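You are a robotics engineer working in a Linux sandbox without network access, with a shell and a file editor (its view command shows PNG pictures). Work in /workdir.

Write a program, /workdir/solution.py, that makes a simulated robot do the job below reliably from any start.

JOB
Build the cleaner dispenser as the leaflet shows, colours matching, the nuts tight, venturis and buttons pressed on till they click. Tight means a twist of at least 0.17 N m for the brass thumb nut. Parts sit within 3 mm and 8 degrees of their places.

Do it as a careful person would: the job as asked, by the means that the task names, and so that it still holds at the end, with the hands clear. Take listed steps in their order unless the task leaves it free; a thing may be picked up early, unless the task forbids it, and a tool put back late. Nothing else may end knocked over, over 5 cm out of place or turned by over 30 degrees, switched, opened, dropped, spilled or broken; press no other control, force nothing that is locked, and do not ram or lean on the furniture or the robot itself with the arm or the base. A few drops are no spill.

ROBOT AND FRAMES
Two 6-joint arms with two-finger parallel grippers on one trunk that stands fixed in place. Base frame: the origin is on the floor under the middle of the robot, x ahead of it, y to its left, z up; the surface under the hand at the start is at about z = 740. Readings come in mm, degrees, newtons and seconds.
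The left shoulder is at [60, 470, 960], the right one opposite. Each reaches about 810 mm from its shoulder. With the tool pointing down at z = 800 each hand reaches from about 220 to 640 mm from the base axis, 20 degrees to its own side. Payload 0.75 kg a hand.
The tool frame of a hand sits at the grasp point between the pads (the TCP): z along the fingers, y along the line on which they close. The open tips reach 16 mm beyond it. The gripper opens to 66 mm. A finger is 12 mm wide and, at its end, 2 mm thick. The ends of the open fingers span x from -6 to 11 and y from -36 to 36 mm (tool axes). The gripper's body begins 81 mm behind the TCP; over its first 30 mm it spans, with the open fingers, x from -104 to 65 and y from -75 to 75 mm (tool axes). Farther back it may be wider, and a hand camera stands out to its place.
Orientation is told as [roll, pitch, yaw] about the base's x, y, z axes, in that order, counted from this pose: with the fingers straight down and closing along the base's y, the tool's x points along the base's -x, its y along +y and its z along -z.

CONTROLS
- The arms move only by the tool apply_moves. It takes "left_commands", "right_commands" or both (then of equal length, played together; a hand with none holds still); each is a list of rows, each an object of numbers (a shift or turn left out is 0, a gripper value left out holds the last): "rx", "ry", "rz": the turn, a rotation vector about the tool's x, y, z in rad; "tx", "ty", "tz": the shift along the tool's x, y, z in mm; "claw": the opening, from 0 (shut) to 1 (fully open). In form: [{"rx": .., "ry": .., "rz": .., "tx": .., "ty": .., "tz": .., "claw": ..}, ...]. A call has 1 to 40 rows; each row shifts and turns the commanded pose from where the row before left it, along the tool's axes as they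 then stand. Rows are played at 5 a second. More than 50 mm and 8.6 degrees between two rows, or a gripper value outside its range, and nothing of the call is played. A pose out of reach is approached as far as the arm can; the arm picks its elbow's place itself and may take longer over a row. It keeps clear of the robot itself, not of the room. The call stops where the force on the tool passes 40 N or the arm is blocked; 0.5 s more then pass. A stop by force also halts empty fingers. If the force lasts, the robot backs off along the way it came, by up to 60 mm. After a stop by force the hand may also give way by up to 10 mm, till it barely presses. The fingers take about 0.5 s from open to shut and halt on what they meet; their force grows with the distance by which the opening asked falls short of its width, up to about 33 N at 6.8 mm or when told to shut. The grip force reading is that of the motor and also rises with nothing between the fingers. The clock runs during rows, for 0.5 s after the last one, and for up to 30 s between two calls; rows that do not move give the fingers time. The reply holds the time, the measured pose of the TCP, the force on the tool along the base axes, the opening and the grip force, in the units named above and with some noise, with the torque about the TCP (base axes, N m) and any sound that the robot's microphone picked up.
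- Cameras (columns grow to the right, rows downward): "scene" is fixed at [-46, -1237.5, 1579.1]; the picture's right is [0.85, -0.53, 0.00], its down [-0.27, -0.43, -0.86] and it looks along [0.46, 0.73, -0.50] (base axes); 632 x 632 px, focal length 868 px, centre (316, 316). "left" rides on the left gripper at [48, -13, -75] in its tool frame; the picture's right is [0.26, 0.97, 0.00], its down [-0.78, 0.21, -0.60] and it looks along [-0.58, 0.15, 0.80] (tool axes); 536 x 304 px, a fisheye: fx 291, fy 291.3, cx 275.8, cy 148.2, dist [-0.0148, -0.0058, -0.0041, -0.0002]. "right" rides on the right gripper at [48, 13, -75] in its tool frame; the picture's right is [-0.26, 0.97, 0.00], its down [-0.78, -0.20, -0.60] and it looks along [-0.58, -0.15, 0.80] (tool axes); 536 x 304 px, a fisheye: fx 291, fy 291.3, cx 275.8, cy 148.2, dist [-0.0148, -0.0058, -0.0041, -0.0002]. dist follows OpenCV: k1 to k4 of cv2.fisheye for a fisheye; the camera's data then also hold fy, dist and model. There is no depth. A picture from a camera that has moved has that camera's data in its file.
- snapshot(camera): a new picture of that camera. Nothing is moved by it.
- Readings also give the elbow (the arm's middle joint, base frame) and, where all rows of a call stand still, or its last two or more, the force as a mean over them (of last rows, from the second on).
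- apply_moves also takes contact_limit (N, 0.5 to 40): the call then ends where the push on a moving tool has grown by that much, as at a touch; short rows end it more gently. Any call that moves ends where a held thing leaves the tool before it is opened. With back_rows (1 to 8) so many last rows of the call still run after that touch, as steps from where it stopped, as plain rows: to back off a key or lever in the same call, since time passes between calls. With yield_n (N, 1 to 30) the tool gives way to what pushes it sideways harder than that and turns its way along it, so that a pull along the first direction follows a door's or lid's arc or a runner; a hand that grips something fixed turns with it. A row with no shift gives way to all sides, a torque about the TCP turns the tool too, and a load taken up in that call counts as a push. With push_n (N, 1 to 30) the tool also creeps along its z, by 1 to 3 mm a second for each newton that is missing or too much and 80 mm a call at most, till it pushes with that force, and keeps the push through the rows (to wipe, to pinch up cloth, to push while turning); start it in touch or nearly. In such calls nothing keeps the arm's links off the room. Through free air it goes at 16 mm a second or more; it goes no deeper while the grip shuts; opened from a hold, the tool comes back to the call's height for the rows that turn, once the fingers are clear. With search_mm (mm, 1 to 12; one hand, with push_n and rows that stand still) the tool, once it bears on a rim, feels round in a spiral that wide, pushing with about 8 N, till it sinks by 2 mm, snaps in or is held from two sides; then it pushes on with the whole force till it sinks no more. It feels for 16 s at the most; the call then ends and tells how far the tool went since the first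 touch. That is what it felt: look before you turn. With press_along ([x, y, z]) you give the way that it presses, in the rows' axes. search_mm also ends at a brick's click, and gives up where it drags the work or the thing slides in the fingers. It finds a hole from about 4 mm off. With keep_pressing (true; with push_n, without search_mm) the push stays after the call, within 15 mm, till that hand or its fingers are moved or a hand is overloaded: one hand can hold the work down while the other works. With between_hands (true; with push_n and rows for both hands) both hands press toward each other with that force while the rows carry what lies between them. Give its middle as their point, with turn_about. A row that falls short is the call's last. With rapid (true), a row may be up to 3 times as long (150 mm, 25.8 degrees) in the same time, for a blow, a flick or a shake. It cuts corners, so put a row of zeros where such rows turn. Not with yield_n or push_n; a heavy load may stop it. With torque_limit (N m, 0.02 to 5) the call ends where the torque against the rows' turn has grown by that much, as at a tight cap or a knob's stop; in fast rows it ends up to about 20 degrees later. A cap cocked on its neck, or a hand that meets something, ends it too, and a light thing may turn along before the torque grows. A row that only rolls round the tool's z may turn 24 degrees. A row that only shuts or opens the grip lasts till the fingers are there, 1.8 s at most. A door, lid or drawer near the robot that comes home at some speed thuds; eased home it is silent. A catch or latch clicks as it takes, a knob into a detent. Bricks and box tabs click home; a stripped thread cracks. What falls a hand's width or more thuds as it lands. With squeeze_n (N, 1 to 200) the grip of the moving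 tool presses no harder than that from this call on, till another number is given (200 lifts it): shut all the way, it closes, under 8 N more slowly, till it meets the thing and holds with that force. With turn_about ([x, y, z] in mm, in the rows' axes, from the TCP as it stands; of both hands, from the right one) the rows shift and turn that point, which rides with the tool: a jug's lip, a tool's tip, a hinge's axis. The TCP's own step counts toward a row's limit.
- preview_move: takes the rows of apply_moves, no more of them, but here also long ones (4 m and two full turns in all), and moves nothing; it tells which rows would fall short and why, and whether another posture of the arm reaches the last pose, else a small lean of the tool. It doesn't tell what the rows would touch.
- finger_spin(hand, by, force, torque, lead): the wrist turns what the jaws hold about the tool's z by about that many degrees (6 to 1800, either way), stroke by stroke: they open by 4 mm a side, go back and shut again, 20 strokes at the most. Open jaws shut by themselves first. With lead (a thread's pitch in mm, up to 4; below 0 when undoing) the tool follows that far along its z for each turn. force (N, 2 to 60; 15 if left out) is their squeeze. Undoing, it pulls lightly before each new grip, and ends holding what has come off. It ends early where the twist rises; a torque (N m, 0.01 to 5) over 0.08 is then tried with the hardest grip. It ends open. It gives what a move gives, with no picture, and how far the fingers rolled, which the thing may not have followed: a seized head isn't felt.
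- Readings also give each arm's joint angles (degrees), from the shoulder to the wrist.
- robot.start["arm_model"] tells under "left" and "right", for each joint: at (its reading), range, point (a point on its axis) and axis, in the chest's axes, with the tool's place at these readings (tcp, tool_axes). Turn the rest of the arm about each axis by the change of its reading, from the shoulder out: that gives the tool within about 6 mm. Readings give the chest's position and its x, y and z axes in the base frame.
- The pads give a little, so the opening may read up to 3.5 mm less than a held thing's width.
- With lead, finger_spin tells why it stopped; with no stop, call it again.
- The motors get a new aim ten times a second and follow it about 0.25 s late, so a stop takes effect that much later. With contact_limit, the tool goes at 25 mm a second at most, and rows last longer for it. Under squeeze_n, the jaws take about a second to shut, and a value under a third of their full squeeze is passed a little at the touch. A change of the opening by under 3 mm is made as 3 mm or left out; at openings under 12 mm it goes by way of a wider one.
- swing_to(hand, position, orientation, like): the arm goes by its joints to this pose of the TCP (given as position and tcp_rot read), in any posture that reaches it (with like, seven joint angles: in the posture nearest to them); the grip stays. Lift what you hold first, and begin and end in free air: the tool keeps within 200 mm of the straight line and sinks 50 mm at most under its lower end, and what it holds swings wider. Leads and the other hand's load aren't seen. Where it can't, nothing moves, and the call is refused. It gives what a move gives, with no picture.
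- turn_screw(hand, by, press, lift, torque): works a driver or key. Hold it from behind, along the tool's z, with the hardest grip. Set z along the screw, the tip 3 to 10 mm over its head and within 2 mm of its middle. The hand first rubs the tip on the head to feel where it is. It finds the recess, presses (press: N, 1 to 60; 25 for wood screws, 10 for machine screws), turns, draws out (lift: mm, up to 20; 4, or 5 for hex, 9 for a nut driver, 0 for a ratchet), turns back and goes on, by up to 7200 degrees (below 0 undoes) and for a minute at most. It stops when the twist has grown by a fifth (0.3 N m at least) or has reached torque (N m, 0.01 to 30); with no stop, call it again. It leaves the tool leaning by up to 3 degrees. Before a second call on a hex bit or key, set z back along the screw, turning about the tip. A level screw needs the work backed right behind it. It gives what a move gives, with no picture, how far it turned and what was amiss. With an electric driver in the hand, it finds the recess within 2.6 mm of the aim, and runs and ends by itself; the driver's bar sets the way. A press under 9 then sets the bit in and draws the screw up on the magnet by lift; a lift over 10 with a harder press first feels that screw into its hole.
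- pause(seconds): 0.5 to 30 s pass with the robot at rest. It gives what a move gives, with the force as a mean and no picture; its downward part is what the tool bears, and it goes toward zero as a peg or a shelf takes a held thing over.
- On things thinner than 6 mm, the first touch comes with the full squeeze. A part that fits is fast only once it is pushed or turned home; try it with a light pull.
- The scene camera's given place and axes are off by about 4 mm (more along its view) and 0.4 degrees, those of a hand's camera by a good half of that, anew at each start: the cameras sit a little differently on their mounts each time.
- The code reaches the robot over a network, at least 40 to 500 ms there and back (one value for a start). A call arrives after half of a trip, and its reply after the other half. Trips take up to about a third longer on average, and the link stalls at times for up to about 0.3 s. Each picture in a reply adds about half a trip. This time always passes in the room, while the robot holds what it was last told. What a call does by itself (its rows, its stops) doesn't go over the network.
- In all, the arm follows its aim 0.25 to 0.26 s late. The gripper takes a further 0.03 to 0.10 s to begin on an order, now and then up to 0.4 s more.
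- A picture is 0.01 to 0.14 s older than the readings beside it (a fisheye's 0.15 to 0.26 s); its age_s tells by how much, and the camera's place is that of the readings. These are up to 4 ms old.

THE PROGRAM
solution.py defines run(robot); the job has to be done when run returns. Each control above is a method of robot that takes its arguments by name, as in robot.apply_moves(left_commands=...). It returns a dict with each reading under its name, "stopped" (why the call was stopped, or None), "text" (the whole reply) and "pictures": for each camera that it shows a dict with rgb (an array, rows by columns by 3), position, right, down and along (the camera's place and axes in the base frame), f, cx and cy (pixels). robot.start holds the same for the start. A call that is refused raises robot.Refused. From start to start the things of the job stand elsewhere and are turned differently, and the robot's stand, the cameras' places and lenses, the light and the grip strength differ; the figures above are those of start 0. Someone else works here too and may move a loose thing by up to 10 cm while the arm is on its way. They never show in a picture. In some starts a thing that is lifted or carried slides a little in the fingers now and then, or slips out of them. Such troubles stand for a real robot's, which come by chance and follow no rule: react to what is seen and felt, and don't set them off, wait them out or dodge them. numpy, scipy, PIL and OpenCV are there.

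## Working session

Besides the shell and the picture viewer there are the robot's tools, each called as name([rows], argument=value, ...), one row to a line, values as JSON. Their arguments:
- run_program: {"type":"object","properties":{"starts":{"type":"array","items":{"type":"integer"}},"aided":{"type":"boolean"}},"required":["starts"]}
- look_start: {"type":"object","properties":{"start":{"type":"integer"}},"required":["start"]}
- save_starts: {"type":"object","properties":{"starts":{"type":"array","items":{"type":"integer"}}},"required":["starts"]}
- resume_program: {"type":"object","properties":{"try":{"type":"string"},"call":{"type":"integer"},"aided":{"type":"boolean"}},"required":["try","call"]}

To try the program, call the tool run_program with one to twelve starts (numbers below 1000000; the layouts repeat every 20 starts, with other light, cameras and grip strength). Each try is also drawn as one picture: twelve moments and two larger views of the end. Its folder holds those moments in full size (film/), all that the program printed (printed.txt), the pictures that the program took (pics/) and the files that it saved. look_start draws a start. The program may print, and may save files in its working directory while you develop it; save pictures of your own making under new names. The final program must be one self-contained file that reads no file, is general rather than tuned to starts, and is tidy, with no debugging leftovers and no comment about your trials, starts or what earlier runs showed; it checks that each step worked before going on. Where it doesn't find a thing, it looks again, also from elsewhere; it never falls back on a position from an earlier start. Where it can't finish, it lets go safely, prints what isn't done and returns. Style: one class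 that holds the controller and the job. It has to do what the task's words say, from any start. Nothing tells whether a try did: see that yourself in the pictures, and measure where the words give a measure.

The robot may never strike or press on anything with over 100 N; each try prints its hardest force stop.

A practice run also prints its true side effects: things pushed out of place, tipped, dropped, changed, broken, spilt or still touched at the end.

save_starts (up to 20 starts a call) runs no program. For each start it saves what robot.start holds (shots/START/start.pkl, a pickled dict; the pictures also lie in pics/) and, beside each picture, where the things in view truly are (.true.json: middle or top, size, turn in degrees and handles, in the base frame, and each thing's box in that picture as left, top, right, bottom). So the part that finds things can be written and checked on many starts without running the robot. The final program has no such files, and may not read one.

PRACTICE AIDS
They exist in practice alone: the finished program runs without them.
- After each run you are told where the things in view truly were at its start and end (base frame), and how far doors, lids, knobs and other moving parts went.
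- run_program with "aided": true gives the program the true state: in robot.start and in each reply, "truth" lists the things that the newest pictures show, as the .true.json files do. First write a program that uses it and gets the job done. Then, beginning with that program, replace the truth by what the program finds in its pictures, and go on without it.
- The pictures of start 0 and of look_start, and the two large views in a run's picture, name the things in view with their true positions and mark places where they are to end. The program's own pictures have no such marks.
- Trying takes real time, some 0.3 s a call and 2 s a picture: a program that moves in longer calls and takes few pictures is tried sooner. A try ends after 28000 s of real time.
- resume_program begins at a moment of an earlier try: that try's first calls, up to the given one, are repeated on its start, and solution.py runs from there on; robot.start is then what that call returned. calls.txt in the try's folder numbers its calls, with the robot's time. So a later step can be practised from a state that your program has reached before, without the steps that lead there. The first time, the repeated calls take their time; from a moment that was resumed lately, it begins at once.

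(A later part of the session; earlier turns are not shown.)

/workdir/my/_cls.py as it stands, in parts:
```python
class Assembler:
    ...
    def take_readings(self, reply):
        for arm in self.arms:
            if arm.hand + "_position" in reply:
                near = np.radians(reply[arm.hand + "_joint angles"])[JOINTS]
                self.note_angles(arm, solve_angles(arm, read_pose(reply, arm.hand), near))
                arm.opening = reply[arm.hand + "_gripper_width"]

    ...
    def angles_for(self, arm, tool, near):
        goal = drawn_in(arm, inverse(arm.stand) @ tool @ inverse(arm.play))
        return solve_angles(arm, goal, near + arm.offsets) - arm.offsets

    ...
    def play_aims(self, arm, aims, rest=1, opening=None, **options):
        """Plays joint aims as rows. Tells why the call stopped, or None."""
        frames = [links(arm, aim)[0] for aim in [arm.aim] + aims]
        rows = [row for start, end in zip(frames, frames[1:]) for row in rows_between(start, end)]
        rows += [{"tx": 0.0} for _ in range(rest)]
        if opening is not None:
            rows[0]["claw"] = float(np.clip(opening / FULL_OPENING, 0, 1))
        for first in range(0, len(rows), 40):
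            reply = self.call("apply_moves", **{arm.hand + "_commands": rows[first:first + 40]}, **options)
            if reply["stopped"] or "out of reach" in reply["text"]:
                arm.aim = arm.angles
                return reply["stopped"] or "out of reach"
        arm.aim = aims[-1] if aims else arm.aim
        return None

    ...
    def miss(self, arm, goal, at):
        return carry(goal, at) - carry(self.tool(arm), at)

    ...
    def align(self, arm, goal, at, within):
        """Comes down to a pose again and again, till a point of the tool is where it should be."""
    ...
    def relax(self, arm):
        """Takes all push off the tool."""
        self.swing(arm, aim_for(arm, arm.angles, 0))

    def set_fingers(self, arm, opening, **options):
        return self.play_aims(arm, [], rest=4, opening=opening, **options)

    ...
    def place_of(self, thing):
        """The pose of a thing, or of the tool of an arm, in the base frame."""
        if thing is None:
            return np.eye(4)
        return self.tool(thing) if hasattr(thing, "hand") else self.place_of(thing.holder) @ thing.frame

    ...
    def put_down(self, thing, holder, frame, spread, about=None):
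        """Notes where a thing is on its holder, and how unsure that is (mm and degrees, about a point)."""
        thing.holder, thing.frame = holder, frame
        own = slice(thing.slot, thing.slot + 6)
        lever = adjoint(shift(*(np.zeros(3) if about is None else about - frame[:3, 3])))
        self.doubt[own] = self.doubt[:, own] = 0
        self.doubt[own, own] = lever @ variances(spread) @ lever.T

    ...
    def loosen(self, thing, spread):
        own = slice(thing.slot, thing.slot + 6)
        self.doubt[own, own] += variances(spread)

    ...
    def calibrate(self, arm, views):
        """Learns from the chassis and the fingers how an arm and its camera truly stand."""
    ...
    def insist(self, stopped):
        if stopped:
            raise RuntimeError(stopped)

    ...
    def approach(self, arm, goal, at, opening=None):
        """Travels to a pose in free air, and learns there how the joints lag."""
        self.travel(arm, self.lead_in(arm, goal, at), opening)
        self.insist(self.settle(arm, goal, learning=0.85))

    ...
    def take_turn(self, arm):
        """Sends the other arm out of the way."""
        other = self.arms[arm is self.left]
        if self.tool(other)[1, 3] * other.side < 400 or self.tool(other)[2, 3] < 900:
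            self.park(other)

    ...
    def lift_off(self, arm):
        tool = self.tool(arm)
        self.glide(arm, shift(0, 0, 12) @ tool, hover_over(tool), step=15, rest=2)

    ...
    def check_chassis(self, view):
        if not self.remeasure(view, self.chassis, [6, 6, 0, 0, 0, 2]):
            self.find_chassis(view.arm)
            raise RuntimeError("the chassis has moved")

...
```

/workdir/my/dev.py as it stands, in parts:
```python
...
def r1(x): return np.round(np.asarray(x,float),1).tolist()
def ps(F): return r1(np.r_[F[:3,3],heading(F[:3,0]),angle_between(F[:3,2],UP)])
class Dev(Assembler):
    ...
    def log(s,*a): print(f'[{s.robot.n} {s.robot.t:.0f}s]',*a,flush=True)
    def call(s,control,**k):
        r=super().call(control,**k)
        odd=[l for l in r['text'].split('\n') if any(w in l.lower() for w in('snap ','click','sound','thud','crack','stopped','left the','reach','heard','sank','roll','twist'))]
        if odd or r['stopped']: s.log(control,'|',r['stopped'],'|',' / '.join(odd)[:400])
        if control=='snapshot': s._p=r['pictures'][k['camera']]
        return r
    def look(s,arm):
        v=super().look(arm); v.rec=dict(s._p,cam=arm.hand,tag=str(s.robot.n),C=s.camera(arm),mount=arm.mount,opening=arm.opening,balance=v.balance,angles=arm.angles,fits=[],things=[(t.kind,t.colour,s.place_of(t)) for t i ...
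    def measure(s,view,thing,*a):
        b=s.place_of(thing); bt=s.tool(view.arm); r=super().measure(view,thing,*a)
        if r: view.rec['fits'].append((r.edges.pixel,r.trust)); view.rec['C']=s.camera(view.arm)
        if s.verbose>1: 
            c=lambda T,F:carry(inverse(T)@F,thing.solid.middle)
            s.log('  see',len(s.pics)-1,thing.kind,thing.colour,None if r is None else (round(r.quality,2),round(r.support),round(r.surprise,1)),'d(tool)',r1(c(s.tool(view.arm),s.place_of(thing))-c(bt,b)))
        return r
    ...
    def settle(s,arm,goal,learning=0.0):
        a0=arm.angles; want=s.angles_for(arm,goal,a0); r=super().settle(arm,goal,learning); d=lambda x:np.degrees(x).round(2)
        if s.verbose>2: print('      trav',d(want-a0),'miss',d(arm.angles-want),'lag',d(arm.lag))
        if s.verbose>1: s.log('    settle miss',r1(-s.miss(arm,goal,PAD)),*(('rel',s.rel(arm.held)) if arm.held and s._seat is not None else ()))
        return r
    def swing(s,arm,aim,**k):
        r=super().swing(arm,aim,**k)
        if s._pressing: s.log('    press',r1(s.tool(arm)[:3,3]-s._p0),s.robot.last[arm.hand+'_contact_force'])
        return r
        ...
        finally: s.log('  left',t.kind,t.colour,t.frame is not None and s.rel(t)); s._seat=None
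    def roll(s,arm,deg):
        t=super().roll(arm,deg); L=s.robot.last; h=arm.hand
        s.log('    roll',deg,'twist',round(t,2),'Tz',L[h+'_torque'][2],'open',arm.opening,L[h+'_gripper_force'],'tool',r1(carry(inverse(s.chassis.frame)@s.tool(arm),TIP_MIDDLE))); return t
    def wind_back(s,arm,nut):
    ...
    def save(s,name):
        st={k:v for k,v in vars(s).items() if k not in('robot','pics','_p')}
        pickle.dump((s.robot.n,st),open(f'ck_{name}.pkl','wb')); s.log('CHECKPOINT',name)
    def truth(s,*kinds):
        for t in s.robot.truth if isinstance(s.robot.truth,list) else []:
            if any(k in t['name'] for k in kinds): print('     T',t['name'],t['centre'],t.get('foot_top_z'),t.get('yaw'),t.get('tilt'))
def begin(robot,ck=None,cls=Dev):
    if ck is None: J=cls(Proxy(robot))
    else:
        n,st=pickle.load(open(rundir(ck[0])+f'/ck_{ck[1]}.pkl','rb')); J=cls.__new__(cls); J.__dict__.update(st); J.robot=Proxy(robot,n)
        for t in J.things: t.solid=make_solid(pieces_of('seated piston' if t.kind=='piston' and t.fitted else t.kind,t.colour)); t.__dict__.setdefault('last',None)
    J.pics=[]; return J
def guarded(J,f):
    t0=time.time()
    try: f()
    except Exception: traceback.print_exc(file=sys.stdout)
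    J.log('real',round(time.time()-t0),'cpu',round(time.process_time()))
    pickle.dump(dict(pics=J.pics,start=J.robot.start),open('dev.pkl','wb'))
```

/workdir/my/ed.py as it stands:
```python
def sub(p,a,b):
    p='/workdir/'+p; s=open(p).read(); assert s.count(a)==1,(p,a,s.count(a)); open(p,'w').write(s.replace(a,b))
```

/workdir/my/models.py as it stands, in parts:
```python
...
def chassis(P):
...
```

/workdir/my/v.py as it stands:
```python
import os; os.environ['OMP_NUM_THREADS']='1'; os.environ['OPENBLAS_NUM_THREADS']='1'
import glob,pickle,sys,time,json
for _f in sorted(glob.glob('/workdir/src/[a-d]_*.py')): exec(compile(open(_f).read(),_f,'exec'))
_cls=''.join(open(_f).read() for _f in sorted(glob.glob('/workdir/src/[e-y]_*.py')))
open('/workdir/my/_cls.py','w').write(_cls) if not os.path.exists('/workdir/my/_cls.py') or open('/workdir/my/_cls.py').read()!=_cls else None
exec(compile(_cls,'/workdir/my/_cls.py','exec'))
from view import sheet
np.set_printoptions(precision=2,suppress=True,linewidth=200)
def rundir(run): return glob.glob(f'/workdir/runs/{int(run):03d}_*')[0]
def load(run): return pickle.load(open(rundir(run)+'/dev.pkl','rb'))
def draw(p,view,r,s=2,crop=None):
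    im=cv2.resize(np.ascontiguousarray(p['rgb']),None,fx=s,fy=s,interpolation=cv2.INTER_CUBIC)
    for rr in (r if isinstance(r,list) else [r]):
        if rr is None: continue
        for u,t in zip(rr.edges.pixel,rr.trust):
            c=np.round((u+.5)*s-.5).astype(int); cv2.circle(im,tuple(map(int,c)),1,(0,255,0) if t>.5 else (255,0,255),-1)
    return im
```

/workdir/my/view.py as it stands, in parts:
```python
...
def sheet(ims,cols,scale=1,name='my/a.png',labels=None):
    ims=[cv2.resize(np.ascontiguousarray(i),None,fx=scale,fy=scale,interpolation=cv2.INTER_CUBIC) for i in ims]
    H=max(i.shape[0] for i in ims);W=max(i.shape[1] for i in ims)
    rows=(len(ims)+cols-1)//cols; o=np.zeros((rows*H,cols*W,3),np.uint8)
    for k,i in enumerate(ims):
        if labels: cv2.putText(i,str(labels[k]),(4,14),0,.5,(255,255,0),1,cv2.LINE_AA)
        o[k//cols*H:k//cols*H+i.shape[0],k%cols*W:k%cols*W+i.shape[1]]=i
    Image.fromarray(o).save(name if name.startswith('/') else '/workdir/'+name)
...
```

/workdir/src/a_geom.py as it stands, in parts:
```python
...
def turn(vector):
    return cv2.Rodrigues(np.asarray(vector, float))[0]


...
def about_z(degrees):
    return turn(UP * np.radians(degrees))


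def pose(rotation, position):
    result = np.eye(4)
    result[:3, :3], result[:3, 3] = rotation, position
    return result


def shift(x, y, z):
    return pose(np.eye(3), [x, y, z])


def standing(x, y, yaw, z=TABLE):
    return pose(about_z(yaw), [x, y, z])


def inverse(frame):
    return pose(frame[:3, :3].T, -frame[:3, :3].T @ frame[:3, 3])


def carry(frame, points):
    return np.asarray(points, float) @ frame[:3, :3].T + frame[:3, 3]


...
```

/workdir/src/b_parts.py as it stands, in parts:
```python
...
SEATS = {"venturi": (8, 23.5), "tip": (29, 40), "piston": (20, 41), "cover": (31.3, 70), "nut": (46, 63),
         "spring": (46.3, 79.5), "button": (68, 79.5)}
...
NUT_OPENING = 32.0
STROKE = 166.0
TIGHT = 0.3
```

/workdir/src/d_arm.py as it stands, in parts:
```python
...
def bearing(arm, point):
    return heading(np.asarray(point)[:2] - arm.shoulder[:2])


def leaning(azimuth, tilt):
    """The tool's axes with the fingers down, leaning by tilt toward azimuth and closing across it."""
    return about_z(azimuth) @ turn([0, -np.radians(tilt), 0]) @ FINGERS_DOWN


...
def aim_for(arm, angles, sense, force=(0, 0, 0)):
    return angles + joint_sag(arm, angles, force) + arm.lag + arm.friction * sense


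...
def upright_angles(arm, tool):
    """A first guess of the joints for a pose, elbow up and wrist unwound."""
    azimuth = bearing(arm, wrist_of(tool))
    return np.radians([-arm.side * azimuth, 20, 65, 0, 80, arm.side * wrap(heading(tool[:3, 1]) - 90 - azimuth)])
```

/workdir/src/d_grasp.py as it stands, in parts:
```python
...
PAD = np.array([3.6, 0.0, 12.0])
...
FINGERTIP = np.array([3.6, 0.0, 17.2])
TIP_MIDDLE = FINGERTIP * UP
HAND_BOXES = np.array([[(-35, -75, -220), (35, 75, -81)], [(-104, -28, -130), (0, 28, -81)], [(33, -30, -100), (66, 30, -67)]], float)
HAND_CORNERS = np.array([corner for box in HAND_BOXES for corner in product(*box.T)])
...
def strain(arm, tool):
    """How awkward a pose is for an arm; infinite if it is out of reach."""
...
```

View /workdir/runs/032_start4/film.png

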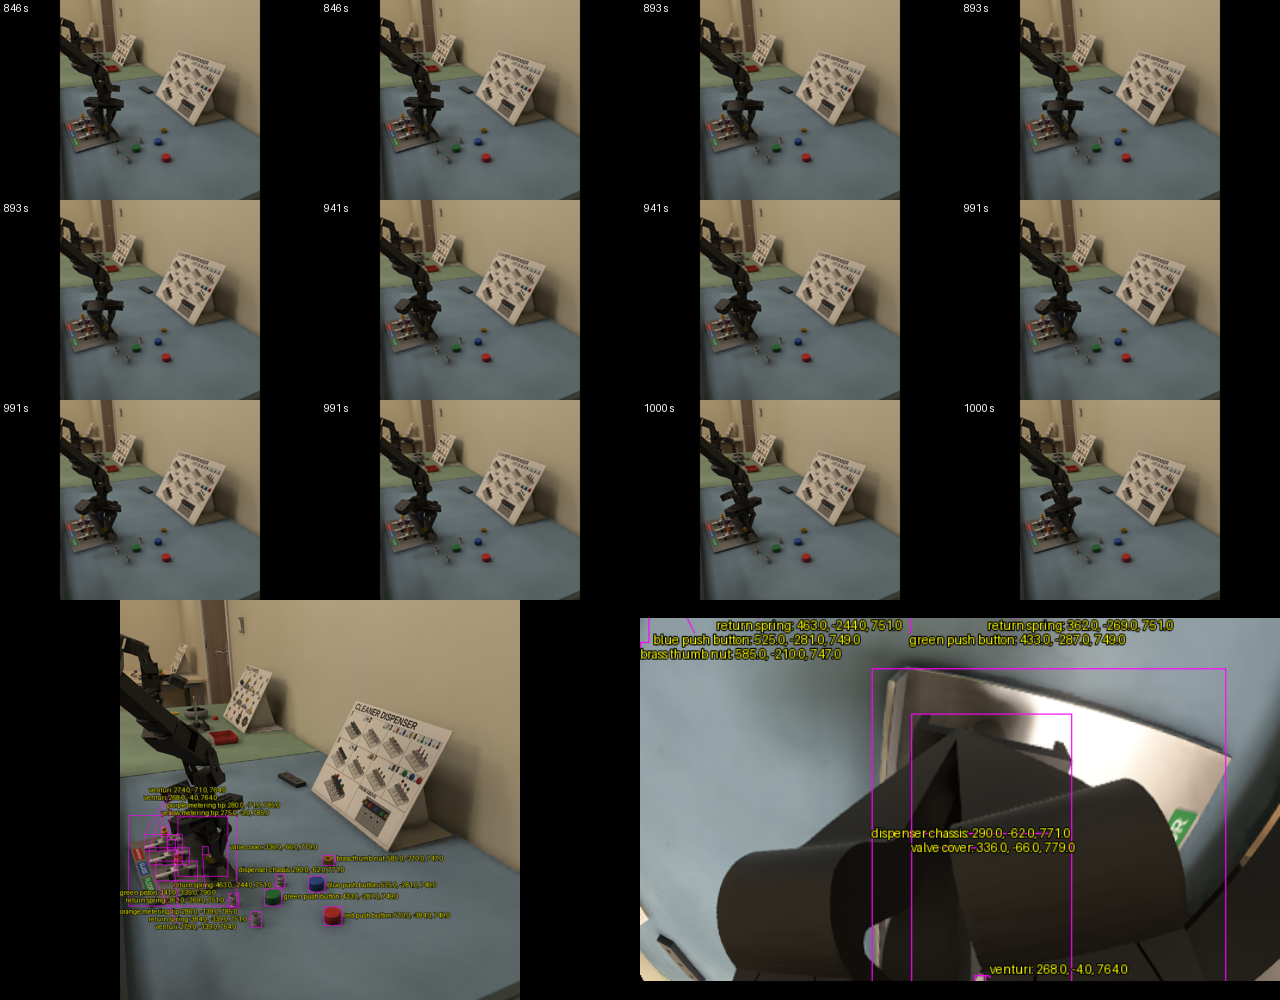

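```bash
cd /workdir/my; 
cat > ../src/k_nut.py <<'E'

    # ------------------------------------------------------------ tightening

    def around_nut(self, arm, nut, degrees):
        """The tool over a nut, rolled clockwise. Only the wrist's joints have to move to keep the pads' middle on the nut."""
        wrist = carry(self.place_of(nut), (WRIST + FINGERTIP[2] + 3.5) * UP)
        axes = leaning(bearing(arm, wrist), 0) @ about_z(degrees) @ turn([0, -PAD[0] / (WRIST + PAD[2]), 0])
        return pose(axes, wrist + WRIST * axes[:, 2])

    def roll(self, arm, nut, degrees):
        """Rolls the wrist to an angle. Gives the twist (N m) that the fingers then exert, and the joints' miss."""
        tool = self.around_nut(arm, nut, degrees)
        angles = self.angles_for(arm, tool, upright_angles(arm, tool))
        self.insist(self.swing(arm, aim_for(arm, angles, 0)))
        return STIFFNESS[5] * (arm.side * (arm.angles - angles)[5] - arm.friction[5]), angles - arm.angles

    def wind_back(self, arm, nut):
        """Opens the fingers, rolls the wrist back and looks how far the nut has got."""
        self.set_fingers(arm, NUT_OPENING)
        arm.lag[:5] += 0.5 * self.roll(arm, nut, -STROKE)[1][:5]
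        self.loosen(self.chassis, [0.7, 0.7, 0, 0, 0, 0.3])
        self.loosen(nut, [0, 0, 1, 0, 0, 0])
        if not self.measure(self.look(arm), nut):
            raise RuntimeError("the nut is not to be seen on its stud")

    def tighten(self, nut):
        """Turns a nut down by strokes of the wrist, with a grip so light that the fingers slip before the thread suffers."""
        arm = min(self.arms, key=lambda arm: strain(arm, self.around_nut(arm, nut, 0)))
        self.take_turn(arm)
        self.approach(arm, shift(0, 0, 25) @ self.around_nut(arm, nut, 0), PAD, NUT_OPENING)
        view = self.look(arm)
        self.check_chassis(view)
        self.measure(view, nut)
        self.align(arm, shift(0, 0, 12) @ self.around_nut(arm, nut, 0), PAD, 1.0)
        self.insist(self.settle(arm, self.around_nut(arm, nut, 0)))
        for stroke in range(16):
            self.set_fingers(arm, 0, squeeze_n=10)
            step = 83 if nut.frame[2, 3] > SEATS["nut"][0] + 3.5 else 20
            for degrees in np.arange(STROKE, -STROKE * bool(stroke), -step)[::-1]:
                if self.roll(arm, nut, degrees)[0] > SNUG:
                    return arm, degrees
            self.wind_back(arm, nut)
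E
python3 - <<'E'
import sys; sys.path.insert(0,'/workdir/my')
from ed import sub
sub('src/b_parts.py','TIGHT = 0.3','SNUG, TIGHT = 0.15, 0.3')
sub('src/d_grasp.py','TIP_MIDDLE = FINGERTIP * UP\n','')
sub('my/dev.py','''    def roll(s,arm,deg):
        t=super().roll(arm,deg)''','''    def roll(s,arm,nut,deg):
        t=super().roll(arm,nut,deg)''')
sub('my/dev.py','round(t,2),\'Tz\'','round(t[0],2),\'Tz\'')
sub('my/dev.py','s.tool(arm),TIP_MIDDLE))); return t','s.tool(arm),FINGERTIP)),\'in tool\',r1(carry(inverse(s.tool(arm))@s.place_of(nut),9*UP)),L[h+\'_contact_force\']); return t')
E
cat > ../solution.py <<'E'
import sys; sys.path.insert(0,'/workdir/my')
from dev import *
def run(robot):
    J=begin(robot,(30,'nut_on')); J.verbose=2; J.robot.n=537
    def f():
        arm=J.right; t=arm.held; arm.held=None; J.take_readings(robot.start); J.put_down(t,J.chassis,shift(110.5,46.4,47.9),[.3,.3,1,.3,.3,.1])
        J.chassis.frame=standing(293.9,-71.9,-85.1); J.loosen(J.chassis,[1,1,0,0,0,.3]); J.relax(arm); J.lift_off(arm)
        J.calibrate(arm,CALIBRATION_VIEWS[1:3]); J.truth('chassis','nut'); J.log(ps(J.chassis.frame))
        arm,deg=J.tighten(t); J.truth('chassis','nut'); J.save('snug')
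        for sq in (10,16,22):
            J.set_fingers(arm,0,squeeze_n=sq)
            for k in range(4):
                deg+=4; J.roll(arm,t,deg)
            J.set_fingers(arm,32); J.look(arm); J.truth('chassis','nut')
        J.set_fingers(arm,32,squeeze_n=200); J.lift_off(arm)
        t.fitted=True
        J.calibrate(arm,CALIBRATION_VIEWS[1:3]); J.truth('chassis','nut'); J.log(ps(J.chassis.frame)); J.save('nut1')
    guarded(J,f)
E
python3 -c "import dev"
```

```text
(no output)
```

resume_program(try="032_start4", call=537, aided=true)

```text
start 4: the program ran to its end; ended at 1119 s after 78 calls; force stops 0; side effects: none; picture: runs/033_start4/film.png
truly, at the start (base frame, mm): dispenser chassis middle [520.0, -13.0, 771.0], turned -81.0 degrees; red piston middle [558.0, 241.0, 770.0], turned 121.0 degrees; yellow metering tip middle [705.0, 256.0, 758.0], turned 99.0 degrees; return spring middle [463.0, -244.0, 751.0], turned 70.0 degrees; blue piston middle [611.0, 349.0, 770.0], turned 93.0 degrees; purple metering tip middle [693.0, 335.0, 758.0], turned 99.0 degrees; return spring middle [376.0, -225.0, 751.0], turned 54.0 degrees; green piston middle [618.0, 216.0, 770.0], turned 65.0 degrees; orange metering tip middle [699.0, 296.0, 758.0], turned 99.0 degrees; return spring middle [384.0, -339.0, 751.0], turned 129.0 degrees; valve cover middle [693.0, -371.0, 747.0], turned -82.0 degrees; venturi middle [359.0, 134.0, 756.0], turned -51.0 degrees; red push button middle [510.0, -384.0, 749.0], turned 101.0 degrees; venturi middle [462.0, 236.0, 756.0], turned -111.0 degrees; blue push button middle [597.0, -285.0, 749.0], turned 76.0 degrees; venturi middle [503.0, 306.0, 756.0], turned -84.0 degrees
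truly, at the end (base frame, mm): dispenser chassis middle [278.0, -57.0, 771.0], turned -91.0 degrees; red piston middle [323.0, 3.0, 790.0], turned 90.0 degrees; yellow metering tip middle [268.0, 3.0, 785.0], turned 37.0 degrees; return spring middle [463.0, -244.0, 751.0], turned 70.0 degrees; blue piston middle [322.0, -65.0, 790.0], turned 31.0 degrees; purple metering tip middle [267.0, -65.0, 785.0], turned 23.0 degrees; return spring middle [362.0, -269.0, 751.0], turned 54.0 degrees; green piston middle [321.0, -133.0, 790.0], turned 20.0 degrees; orange metering tip middle [265.0, -132.0, 785.0], turned 38.0 degrees; return spring middle [384.0, -339.0, 751.0], turned 129.0 degrees; valve cover middle [323.0, -65.0, 779.0], turned -91.0 degrees; venturi middle [259.0, -132.0, 764.0], turned -90.0 degrees; red push button middle [510.0, -384.0, 749.0], turned 101.0 degrees; venturi middle [261.0, 4.0, 764.0], turned -91.0 degrees; blue push button middle [525.0, -281.0, 749.0], turned 76.0 degrees; venturi middle [260.0, -64.0, 764.0], turned -90.0 degrees
 [4.8, -0.5, 13.2] [-0.7, -0.3, 0.7]
[589 1079s]     roll -54.0 twist -0.02 Tz 0.1 open 24.3 10.5 tool [110.0, 45.8, 53.1] in tool [4.2, -0.7, 13.2] [-2.0, -1.8, -0.7]
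[591 1082s]     roll -34.0 twist -0.02 Tz 0.11 open 24.1 10.0 tool [109.9, 46.1, 53.4] in tool [4.2, -0.5, 13.5] [-2.1, -1.7, -0.2]
[593 1084s]     roll -14.0 twist -0.08 Tz 0.02 open 23.9 9.4 tool [109.8, 46.4, 53.2] in tool [4.1, -0.6, 13.3] [-1.7, -1.2, -0.7]
[595 1087s]     roll 6.0 twist 0.01 Tz 0.11 open 24.3 11.0 tool [109.9, 47.1, 53.2] in tool [4.4, -0.2, 13.2] [-0.5, -0.4, 0.2]
[597 1090s]     roll 26.0 twist -0.06 Tz 0.15 open 24.1 9.4 tool [110.1, 47.5, 53.4] in tool [4.6, -0.3, 13.5] [0.7, -1.6, 0.8]
[599 1092s]     roll 46.0 twist 0.02 Tz 0.06 open 23.9 9.6 tool [110.7, 48.1, 53.1] in tool [5.2, 0.0, 13.2] [-0.6, -0.7, -0.1]
[601 1095s]     roll 66.0 twist 0.02 Tz 0.17 open 24.3 10.6 tool [111.4, 47.9, 53.4] in tool [5.1, 0.2, 13.4] [0.6, -0.8, 1.3]
[603 1098s]     roll 86.0 twist -0.04 Tz 0.15 open 23.9 9.8 tool [113.8, 49.3, 53.0] in tool [7.7, 0.3, 12.9] [-0.1, -1.5, 0.8]
[605 1100s]     roll 106.0 twist 0.02 Tz 0.19 open 23.4 8.0 tool [118.0, 49.3, 52.9] in tool [11.3, 0.5, 12.8] [1.8, -2.1, 4.8]
[607 1104s]     roll 126.0 twist 0.03 Tz 0.26 open 21.2 8.9 tool [121.9, 46.9, 52.2] in tool [14.7, 0.5, 11.7] [-0.7, -5.0, 9.3]
[609 1107s]     roll 146.0 twist 0.03 Tz 0.11 open 17.4 8.3 tool [122.2, 45.3, 51.8] in tool [14.8, -1.9, 11.4] [-5.7, -10.4, 3.4]
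[611 1110s]     roll 166.0 twist -0.07 Tz 0.0 open 8.4 7.2 tool [121.1, 43.6, 52.0] in tool [13.5, -3.9, 11.6] [-5.1, -8.0, 5.4]
[614 1118s]     roll -166.0 twist -0.12 Tz -0.05 open 31.8 0.0 tool [109.9, 47.9, 55.8] in tool [2.0, 0.0, 15.9] [-2.7, -1.5, 1.5]
[615 1118s]   see 4 nut brass None d(tool) [0.0, 0.0, 0.0]
Traceback (most recent call last):
  File "/workdir/my/dev.py", line 83, in guarded
    try: f()
         ~^^
  File "solution.py", line 9, in f
    arm,deg=J.tighten(t); J.truth('chassis','nut'); J.save('snug')
            ~~~~~~~~~^^^
  File "/workdir/my/_cls.py", line 880, in tighten
    self.wind_back(arm, nut)
    ~~~~~~~~~~~~~~^^^^^^^^^^
  File "/workdir/my/dev.py", line 68, in wind_back
    super().wind_back(arm,nut); s.log('    nut',r1(nut.frame[:3,3]),'chassis',ps(s.chassis.frame))
    ~~~~~~~~~~~~~~~~~^^^^^^^^^
  File "/workdir/my/_cls.py", line 862, in wind_back
    raise RuntimeError("the nut is not to be seen on its stud")
RuntimeError: the nut is not to be seen on its stud
[615 1118s] real 196 cpu 4
```

```bash
cd /workdir; cat runs/033*/printed.txt | cut -c1-200
```

```text
[542 1006s]   see 0 chassis steel (0.73, 498, 3.0) d(tool) [0.7, -0.1, -0.4]
[544 1010s]   see 1 chassis steel (0.71, 551, 1.2) d(tool) [-0.4, 0.2, -0.3]
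     T dispenser chassis [290.0, -62.0, 771.0] [740.0, 803.0] -86.0 0
[544 1010s] [293.3, -72.2, 740.0, -85.5, 0.0]
[547 1018s]     settle miss [0.1, 0.1, 0.1]
[548 1018s]   see 2 chassis steel (0.6, 265, 2.1) d(tool) [0.2, 0.1, 0.4]
[548 1018s]   see 2 nut brass (0.68, 41, 1.2) d(tool) [0.1, -0.2, -1.0]
[551 1023s]     settle miss [-0.1, 0.5, 0.0]
[553 1025s]     settle miss [-0.1, -0.2, -0.4]
[556 1030s]     roll 6.0 twist 0.03 Tz 0.08 open 24.2 8.9 tool [111.1, 46.0, 51.5] in tool [2.9, 0.1, 10.9] [0.9, 1.3, -4.3]
[558 1033s]     roll 26.0 twist -0.0 Tz 0.04 open 24.2 9.3 tool [110.3, 45.4, 51.6] in tool [2.6, -0.6, 11.0] [-2.5, -0.9, -6.4]
[560 1035s]     roll 46.0 twist 0.03 Tz 0.12 open 23.8 8.2 tool [109.9, 45.4, 51.6] in tool [2.5, -0.6, 11.1] [-0.9, -0.2, -3.1]
[562 1038s]     roll 66.0 twist 0.04 Tz 0.14 open 24.3 9.8 tool [109.4, 45.7, 51.7] in tool [2.3, -0.8, 11.2] [0.8, 1.4, -4.1]
[564 1041s]     roll 86.0 twist 0.06 Tz 0.16 open 24.2 10.1 tool [107.9, 44.9, 51.7] in tool [0.5, -0.8, 11.2] [0.9, 3.9, -4.4]
[566 1043s]     roll 106.0 twist -0.05 Tz 0.09 open 23.9 8.0 tool [108.3, 46.4, 51.9] in tool [1.4, -0.9, 11.4] [1.6, 2.6, -4.9]
[568 1046s]     roll 126.0 twist -0.0 Tz 0.13 open 24.3 9.3 tool [109.3, 47.0, 52.1] in tool [2.3, -0.6, 11.5] [3.5, 3.6, -4.1]
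[570 1049s]     roll 146.0 twist 0.01 Tz 0.18 open 24.2 9.2 tool [112.5, 46.6, 52.2] in tool [5.3, -0.6, 11.5] [0.9, 1.5, -0.5]
[572 1051s]     roll 166.0 twist 0.04 Tz 0.14 open 23.9 8.3 tool [111.3, 46.5, 52.4] in tool [4.0, -0.4, 11.8] [1.0, 0.9, -2.8]
[575 1060s]     roll -166.0 twist -0.17 Tz -0.04 open 31.9 0.0 tool [111.0, 46.2, 53.0] in tool [3.9, -0.3, 12.4] [1.5, 1.1, -1.5]
[576 1060s]   see 3 nut brass (0.57, 41, 1.5) d(tool) [1.2, 0.1, 0.8]
[576 1060s]     nut [110.6, 46.5, 48.1] chassis [293.7, -72.1, 740.0, -85.3, 0.0]
[579 1065s]     roll -154.0 twist 0.05 Tz 0.22 open 24.1 10.4 tool [110.5, 46.1, 53.4] in tool [3.9, 0.2, 13.5] [-1.1, -0.8, 0.8]
[581 1068s]     roll -134.0 twist 0.03 Tz 0.12 open 23.9 9.4 tool [110.5, 45.0, 53.2] in tool [5.0, -0.0, 13.3] [-0.4, -0.3, 3.9]
[583 1071s]     roll -114.0 twist -0.09 Tz 0.03 open 24.4 8.5 tool [110.2, 45.2, 53.4] in tool [4.8, -0.2, 13.5] [0.3, -0.6, -0.6]
[585 1074s]     roll -94.0 twist 0.01 Tz 0.1 open 24.2 7.5 tool [109.9, 45.1, 53.2] in tool [5.0, -0.5, 13.2] [-0.2, -0.8, -0.1]
[587 1076s]     roll -74.0 twist -0.05 Tz 0.06 open 23.9 9.1 tool [109.6, 45.5, 53.1] in tool [4.8, -0.5, 13.2] [-0.7, -0.3, 0.7]
[589 1079s]     roll -54.0 twist -0.02 Tz 0.1 open 24.3 10.5 tool [110.0, 45.8, 53.1] in tool [4.2, -0.7, 13.2] [-2.0, -1.8, -0.7]
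[591 1082s]     roll -34.0 twist -0.02 Tz 0.11 open 24.1 10.0 tool [109.9, 46.1, 53.4] in tool [4.2, -0.5, 13.5] [-2.1, -1.7, -0.2]
[593 1084s]     roll -14.0 twist -0.08 Tz 0.02 open 23.9 9.4 tool [109.8, 46.4, 53.2] in tool [4.1, -0.6, 13.3] [-1.7, -1.2, -0.7]
[595 1087s]     roll 6.0 twist 0.01 Tz 0.11 open 24.3 11.0 tool [109.9, 47.1, 53.2] in tool [4.4, -0.2, 13.2] [-0.5, -0.4, 0.2]
[597 1090s]     roll 26.0 twist -0.06 Tz 0.15 open 24.1 9.4 tool [110.1, 47.5, 53.4] in tool [4.6, -0.3, 13.5] [0.7, -1.6, 0.8]
[599 1092s]     roll 46.0 twist 0.02 Tz 0.06 open 23.9 9.6 tool [110.7, 48.1, 53.1] in tool [5.2, 0.0, 13.2] [-0.6, -0.7, -0.1]
[601 1095s]     roll 66.0 twist 0.02 Tz 0.17 open 24.3 10.6 tool [111.4, 47.9, 53.4] in tool [5.1, 0.2, 13.4] [0.6, -0.8, 1.3]
[603 1098s]     roll 86.0 twist -0.04 Tz 0.15 open 23.9 9.8 tool [113.8, 49.3, 53.0] in tool [7.7, 0.3, 12.9] [-0.1, -1.5, 0.8]
[605 1100s]     roll 106.0 twist 0.02 Tz 0.19 open 23.4 8.0 tool [118.0, 49.3, 52.9] in tool [11.3, 0.5, 12.8] [1.8, -2.1, 4.8]
[607 1104s]     roll 126.0 twist 0.03 Tz 0.26 open 21.2 8.9 tool [121.9, 46.9, 52.2] in tool [14.7, 0.5, 11.7] [-0.7, -5.0, 9.3]
[609 1107s]     roll 146.0 twist 0.03 Tz 0.11 open 17.4 8.3 tool [122.2, 45.3, 51.8] in tool [14.8, -1.9, 11.4] [-5.7, -10.4, 3.4]
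[611 1110s]     roll 166.0 twist -0.07 Tz 0.0 open 8.4 7.2 tool [121.1, 43.6, 52.0] in tool [13.5, -3.9, 11.6] [-5.1, -8.0, 5.4]
[614 1118s]     roll -166.0 twist -0.12 Tz -0.05 open 31.8 0.0 tool [109.9, 47.9, 55.8] in tool [2.0, 0.0, 15.9] [-2.7, -1.5, 1.5]
[615 1118s]   see 4 nut brass None d(tool) [0.0, 0.0, 0.0]
Traceback (most recent call last):
  File "/workdir/my/dev.py", line 83, in guarded
    try: f()
         ~^^
  File "solution.py", line 9, in f
    arm,deg=J.tighten(t); J.truth('chassis','nut'); J.save('snug')
            ~~~~~~~~~^^^
  File "/workdir/my/_cls.py", line 880, in tighten
    self.wind_back(arm, nut)
    ~~~~~~~~~~~~~~^^^^^^^^^^
  File "/workdir/my/dev.py", line 68, in wind_back
    super().wind_back(arm,nut); s.log('    nut',r1(nut.frame[:3,3]),'chassis',ps(s.chassis.frame))
    ~~~~~~~~~~~~~~~~~^^^^^^^^^
  File "/workdir/my/_cls.py", line 862, in wind_back
    raise RuntimeError("the nut is not to be seen on its stud")
RuntimeError: the nut is not to be seen on its stud
[615 1118s] real 196 cpu 4
```

```bash
cd /workdir/my; 
cat > ../solution.py <<'E'
import sys; sys.path.insert(0,'/workdir/my')
from dev import *
def run(robot):
    J=begin(robot,(30,'nut_on')); J.verbose=2; J.robot.n=537
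    def f():
        arm=J.right; t=arm.held; arm.held=None; J.take_readings(robot.start); J.put_down(t,J.chassis,shift(110.5,46.4,47.),[.3,.3,1,.3,.3,.1])
        J.chassis.frame=standing(293.9,-71.9,-85.1); J.loosen(J.chassis,[1,1,0,0,0,.3])
        J.wind_back(arm,t); J.wind_back(arm,t)
        def rows(n,deg,lim,rest=0):
            a=arm.angles[5]
            r=J.call('apply_moves',right_commands=[{'rz':np.radians(deg)}]*n+[{'rz':0.}]*rest,**({'torque_limit':lim} if lim else {}))
            J.log('ROWS',n,deg,lim,'turned',r1(np.degrees(arm.angles[5]-a)),'Tz',r['right_torque'],'open',arm.opening,r['right_gripper_force'],r['right_contact_force'],'in tool',r1(carry(inverse(J.tool(arm))@J.place_of(t),9*UP)))
            return r
        r=rows(10,3,.05); print(r['text'])
        J.wind_back(arm,t)
        for lim in (.1,.17,.22,.3,.4):
            J.set_fingers(arm,0,squeeze_n=200)
            r=rows(20,1.5,lim)
            if lim==.1: print(r['text'])
            J.wind_back(arm,t); J.truth('chassis')
    guarded(J,f)
E
```

```text
(no output)
```

resume_program(try="032_start4", call=537, aided=true)

```text
start 4: the program ran to its end; ended at 1077 s after 43 calls; force stops 0; side effects: none; picture: runs/034_start4/film.png
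truly, at the start (base frame, mm): dispenser chassis middle [520.0, -13.0, 771.0], turned -81.0 degrees; red piston middle [558.0, 241.0, 770.0], turned 121.0 degrees; yellow metering tip middle [705.0, 256.0, 758.0], turned 99.0 degrees; return spring middle [463.0, -244.0, 751.0], turned 70.0 degrees; blue piston middle [611.0, 349.0, 770.0], turned 93.0 degrees; purple metering tip middle [693.0, 335.0, 758.0], turned 99.0 degrees; return spring middle [376.0, -225.0, 751.0], turned 54.0 degrees; green piston middle [618.0, 216.0, 770.0], turned 65.0 degrees; orange metering tip middle [699.0, 296.0, 758.0], turned 99.0 degrees; return spring middle [384.0, -339.0, 751.0], turned 129.0 degrees; valve cover middle [693.0, -371.0, 747.0], turned -82.0 degrees; venturi middle [359.0, 134.0, 756.0], turned -51.0 degrees; red push button middle [510.0, -384.0, 749.0], turned 101.0 degrees; venturi middle [462.0, 236.0, 756.0], turned -111.0 degrees; blue push button middle [597.0, -285.0, 749.0], turned 76.0 degrees; venturi middle [503.0, 306.0, 756.0], turned -84.0 degrees
truly, at the end (base frame, mm): dispenser chassis middle [291.0, -62.0, 771.0], turned -86.0 degrees; red piston middle [331.0, 1.0, 790.0], turned 96.0 degrees; yellow metering tip middle [275.0, -4.0, 785.0], turned 43.0 degrees; return spring middle [463.0, -244.0, 751.0], turned 70.0 degrees; blue piston middle [336.0, -67.0, 790.0], turned 36.0 degrees; purple metering tip middle [280.0, -71.0, 785.0], turned 29.0 degrees; return spring middle [362.0, -269.0, 751.0], turned 54.0 degrees; green piston middle [341.0, -135.0, 790.0], turned 25.0 degrees; orange metering tip middle [286.0, -139.0, 785.0], turned 43.0 degrees; return spring middle [384.0, -339.0, 751.0], turned 129.0 degrees; valve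 cover middle [336.0, -66.0, 779.0], turned -85.0 degrees; venturi middle [279.0, -140.0, 764.0], turned -85.0 degrees; red push button middle [510.0, -384.0, 749.0], turned 101.0 degrees; venturi middle [268.0, -4.0, 764.0], turned -85.0 degrees; blue push button middle [525.0, -281.0, 749.0], turned 76.0 degrees; venturi middle [274.0, -72.0, 764.0], turned -85.0 degrees
he amount asked; the commanded pose is now the measured one
[558 1033s] ROWS 20 1.5 0.17 turned 11.8 Tz [0.28, -0.05, -0.1] open 23.6 32.8 [-1.6, -2.2, 0.5] in tool [4.3, 0.1, 12.3]
[561 1037s]     roll -166.0 twist -0.19 Tz -0.15 open 31.6 0.0 tool [109.7, 47.2, 52.2] in tool [2.5, 0.4, 12.6] [-4.0, -4.0, 1.1]
[562 1037s]   see 4 nut brass (0.58, 42, 0.1) d(tool) [-0.0, -0.1, 0.1]
[562 1037s]     nut [110.5, 46.4, 47.7] chassis [294.1, -72.1, 740.0, -85.1, 0.0]
     T dispenser chassis [290.0, -62.0, 771.0] [740.0, 803.0] -86.0 0
[564 1044s] apply_moves | stopped in row 9 (right hand): the torque grew by the amount asked; the commanded pose is now the measured one | stopped in row 9 (right hand): the torque grew by the amount asked; the commanded pose is now the measured one
[564 1044s] ROWS 20 1.5 0.22 turned 10.6 Tz [0.25, -0.01, -0.03] open 23.3 32.7 [-2.4, -2.0, -0.6] in tool [1.7, -0.0, 12.7]
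[567 1049s]     roll -166.0 twist -0.13 Tz -0.04 open 32.3 0.1 tool [109.3, 48.2, 52.2] in tool [1.5, 0.4, 12.8] [-2.9, -1.9, 0.3]
[568 1049s]   see 5 nut brass (0.62, 43, 0.2) d(tool) [-0.1, 0.0, 0.1]
[568 1049s]     nut [110.5, 46.4, 47.6] chassis [294.1, -72.1, 740.0, -85.1, 0.0]
     T dispenser chassis [290.0, -62.0, 771.0] [740.0, 803.0] -86.0 0
[570 1056s] apply_moves | stopped in row 11 (right hand): the torque grew by the amount asked; the commanded pose is now the measured one | stopped in row 11 (right hand): the torque grew by the amount asked; the commanded pose is now the measured one
[570 1056s] ROWS 20 1.5 0.3 turned 13.0 Tz [0.09, 0.01, -0.17] open 23.2 33.0 [-1.7, -2.2, -1.0] in tool [0.4, 0.2, 12.7]
[573 1060s]     roll -166.0 twist -0.14 Tz -0.08 open 32.2 0.1 tool [109.4, 49.8, 52.0] in tool [0.1, -0.5, 12.6] [-1.2, -1.6, 1.5]
[574 1060s]   see 6 nut brass (0.59, 39, 0.2) d(tool) [0.1, -0.2, -0.1]
[574 1060s]     nut [110.5, 46.4, 47.7] chassis [294.0, -72.0, 740.0, -85.1, 0.0]
     T dispenser chassis [290.0, -62.0, 771.0] [740.0, 803.0] -86.0 0
[576 1072s] ROWS 20 1.5 0.4 turned 28.6 Tz [0.05, 0.09, 0.41] open 23.6 33.6 [-0.9, -1.7, -0.4] in tool [-1.6, -0.4, 12.4]
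[579 1076s]     roll -166.0 twist -0.17 Tz -0.06 open 31.6 0.1 tool [109.1, 51.3, 51.6] in tool [-1.4, -0.8, 12.1] [1.3, 1.2, 0.2]
[580 1076s]   see 7 nut brass (0.56, 37, 0.2) d(tool) [-0.1, 0.2, 0.3]
[580 1076s]     nut [110.5, 46.4, 47.5] chassis [294.1, -72.2, 740.0, -85.1, 0.0]
     T dispenser chassis [291.0, -62.0, 771.0] [740.0, 803.0] -86.0 0
[580 1076s] real 118 cpu 2
```

```bash
cd /workdir; grep -v "^left_\|^chest" runs/034*/printed.txt | cut -c1-260; cd my; python3 - <<'E'
from dev import *
D=load(34); sheet([p['rgb'][75:165,230:320] for p in D['pics']],8,2.5)
E
```

```text
[540 997s]     roll -166.0 twist 0.04 Tz 0.09 open 31.7 0.1 tool [108.7, 47.5, 53.4] in tool [1.8, 1.1, 14.6] [1.4, 1.9, -0.4]
[541 997s]   see 0 nut brass (0.6, 43, 0.7) d(tool) [0.1, 0.2, -1.0]
[541 997s]     nut [110.5, 46.4, 47.9] chassis [294.0, -72.0, 740.0, -85.1, 0.0]
[544 1002s]     roll -166.0 twist -0.05 Tz 0.03 open 31.7 0.0 tool [110.4, 46.9, 52.9] in tool [3.1, -0.1, 13.2] [1.1, 1.4, -0.4]
[545 1002s]   see 1 nut brass (0.6, 43, 0.2) d(tool) [0.0, 0.1, 0.0]
[545 1002s]     nut [110.5, 46.4, 47.9] chassis [294.1, -72.1, 740.0, -85.1, 0.0]
[546 1007s] ROWS 10 3 0.05 turned 29.9 Tz [-0.04, 0.05, 0.07] open 31.7 0.1 [3.0, 2.8, 0.5] in tool [3.6, -1.7, 12.1]
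time: 1006.9
right_position: [342.0, -180.8, 809.2]
right_tcp_rot: [-0.4, -2.9, 174.7]
right_contact_force: [3.0, 2.8, 0.5]
right_torque: [-0.04, 0.05, 0.07]
right_gripper_width: 31.7
right_gripper_force: 0.1
right_joint angles: [44.5, 25.4, 0.0, 105.5, 3.1, 50.6, -132.3]
right_elbow: [190.0, -342.0, 1205.1]
right joints allow a turn about the tool's z of: [300.0, -40.0]
[549 1011s]     roll -166.0 twist -0.17 Tz -0.13 open 31.7 0.0 tool [110.9, 45.3, 51.7] in tool [4.7, 0.1, 12.0] [-1.9, -0.1, 2.0]
[550 1011s]   see 2 nut brass (0.54, 37, 0.4) d(tool) [0.2, -0.4, -0.1]
[550 1011s]     nut [110.5, 46.4, 47.9] chassis [294.0, -71.8, 740.0, -85.0, 0.0]
[552 1021s] ROWS 20 1.5 0.1 turned 28.7 Tz [0.13, 0.06, 0.14] open 23.5 32.4 [-0.2, -0.6, 0.2] in tool [4.7, -0.6, 11.8]
time: 1020.8
right_position: [341.0, -179.3, 809.0]
right_tcp_rot: [-0.5, -3.1, 175.3]
right_contact_force: [-0.2, -0.6, 0.2]
right_torque: [0.13, 0.06, 0.14]
right_gripper_width: 23.5
right_gripper_force: 32.4
right_joint angles: [44.6, 25.5, 0.0, 105.4, 3.4, 50.7, -132.9]
right_elbow: [189.9, -341.1, 1204.9]
right joints allow a turn about the tool's z of: [300.0, -40.0]
[555 1025s]     roll -166.0 twist -0.16 Tz -0.11 open 32.5 0.1 tool [110.8, 45.4, 51.8] in tool [4.6, 0.2, 12.1] [-3.7, -3.0, 1.4]
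[556 1025s]   see 3 nut brass (0.59, 44, 0.5) d(tool) [-0.1, 0.5, 0.1]
[556 1025s]     nut [110.5, 46.4, 47.8] chassis [294.2, -72.2, 740.0, -85.1, 0.0]
     T dispenser chassis [291.0, -62.0, 771.0] [740.0, 803.0] -86.0 0
[558 1033s] apply_moves | stopped in row 9 (right hand): the torque grew by the amount asked; the commanded pose is now the measured one | stopped in row 9 (right hand): the torque grew by the amount asked; the commanded pose is now the measured one
[558 1033s] ROWS 20 1.5 0.17 turned 11.8 Tz [0.28, -0.05, -0.1] open 23.6 32.8 [-1.6, -2.2, 0.5] in tool [4.3, 0.1, 12.3]
[561 1037s]     roll -166.0 twist -0.19 Tz -0.15 open 31.6 0.0 tool [109.7, 47.2, 52.2] in tool [2.5, 0.4, 12.6] [-4.0, -4.0, 1.1]
[562 1037s]   see 4 nut brass (0.58, 42, 0.1) d(tool) [-0.0, -0.1, 0.1]
[562 1037s]     nut [110.5, 46.4, 47.7] chassis [294.1, -72.1, 740.0, -85.1, 0.0]
     T dispenser chassis [290.0, -62.0, 771.0] [740.0, 803.0] -86.0 0
[564 1044s] apply_moves | stopped in row 9 (right hand): the torque grew by the amount asked; the commanded pose is now the measured one | stopped in row 9 (right hand): the torque grew by the amount asked; the commanded pose is now the measured one
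[564 1044s] ROWS 20 1.5 0.22 turned 10.6 Tz [0.25, -0.01, -0.03] open 23.3 32.7 [-2.4, -2.0, -0.6] in tool [1.7, -0.0, 12.7]
[567 1049s]     roll -166.0 twist -0.13 Tz -0.04 open 32.3 0.1 tool [109.3, 48.2, 52.2] in tool [1.5, 0.4, 12.8] [-2.9, -1.9, 0.3]
[568 1049s]   see 5 nut brass (0.62, 43, 0.2) d(tool) [-0.1, 0.0, 0.1]
[568 1049s]     nut [110.5, 46.4, 47.6] chassis [294.1, -72.1, 740.0, -85.1, 0.0]
     T dispenser chassis [290.0, -62.0, 771.0] [740.0, 803.0] -86.0 0
[570 1056s] apply_moves | stopped in row 11 (right hand): the torque grew by the amount asked; the commanded pose is now the measured one | stopped in row 11 (right hand): the torque grew by the amount asked; the commanded pose is now the measured one
[570 1056s] ROWS 20 1.5 0.3 turned 13.0 Tz [0.09, 0.01, -0.17] open 23.2 33.0 [-1.7, -2.2, -1.0] in tool [0.4, 0.2, 12.7]
[573 1060s]     roll -166.0 twist -0.14 Tz -0.08 open 32.2 0.1 tool [109.4, 49.8, 52.0] in tool [0.1, -0.5, 12.6] [-1.2, -1.6, 1.5]
[574 1060s]   see 6 nut brass (0.59, 39, 0.2) d(tool) [0.1, -0.2, -0.1]
[574 1060s]     nut [110.5, 46.4, 47.7] chassis [294.0, -72.0, 740.0, -85.1, 0.0]
     T dispenser chassis [290.0, -62.0, 771.0] [740.0, 803.0] -86.0 0
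[576 1072s] ROWS 20 1.5 0.4 turned 28.6 Tz [0.05, 0.09, 0.41] open 23.6 33.6 [-0.9, -1.7, -0.4] in tool [-1.6, -0.4, 12.4]
[579 1076s]     roll -166.0 twist -0.17 Tz -0.06 open 31.6 0.1 tool [109.1, 51.3, 51.6] in tool [-1.4, -0.8, 12.1] [1.3, 1.2, 0.2]
[580 1076s]   see 7 nut brass (0.56, 37, 0.2) d(tool) [-0.1, 0.2, 0.3]
[580 1076s]     nut [110.5, 46.4, 47.5] chassis [294.1, -72.2, 740.0, -85.1, 0.0]
     T dispenser chassis [291.0, -62.0, 771.0] [740.0, 803.0] -86.0 0
[580 1076s] real 118 cpu 2
```

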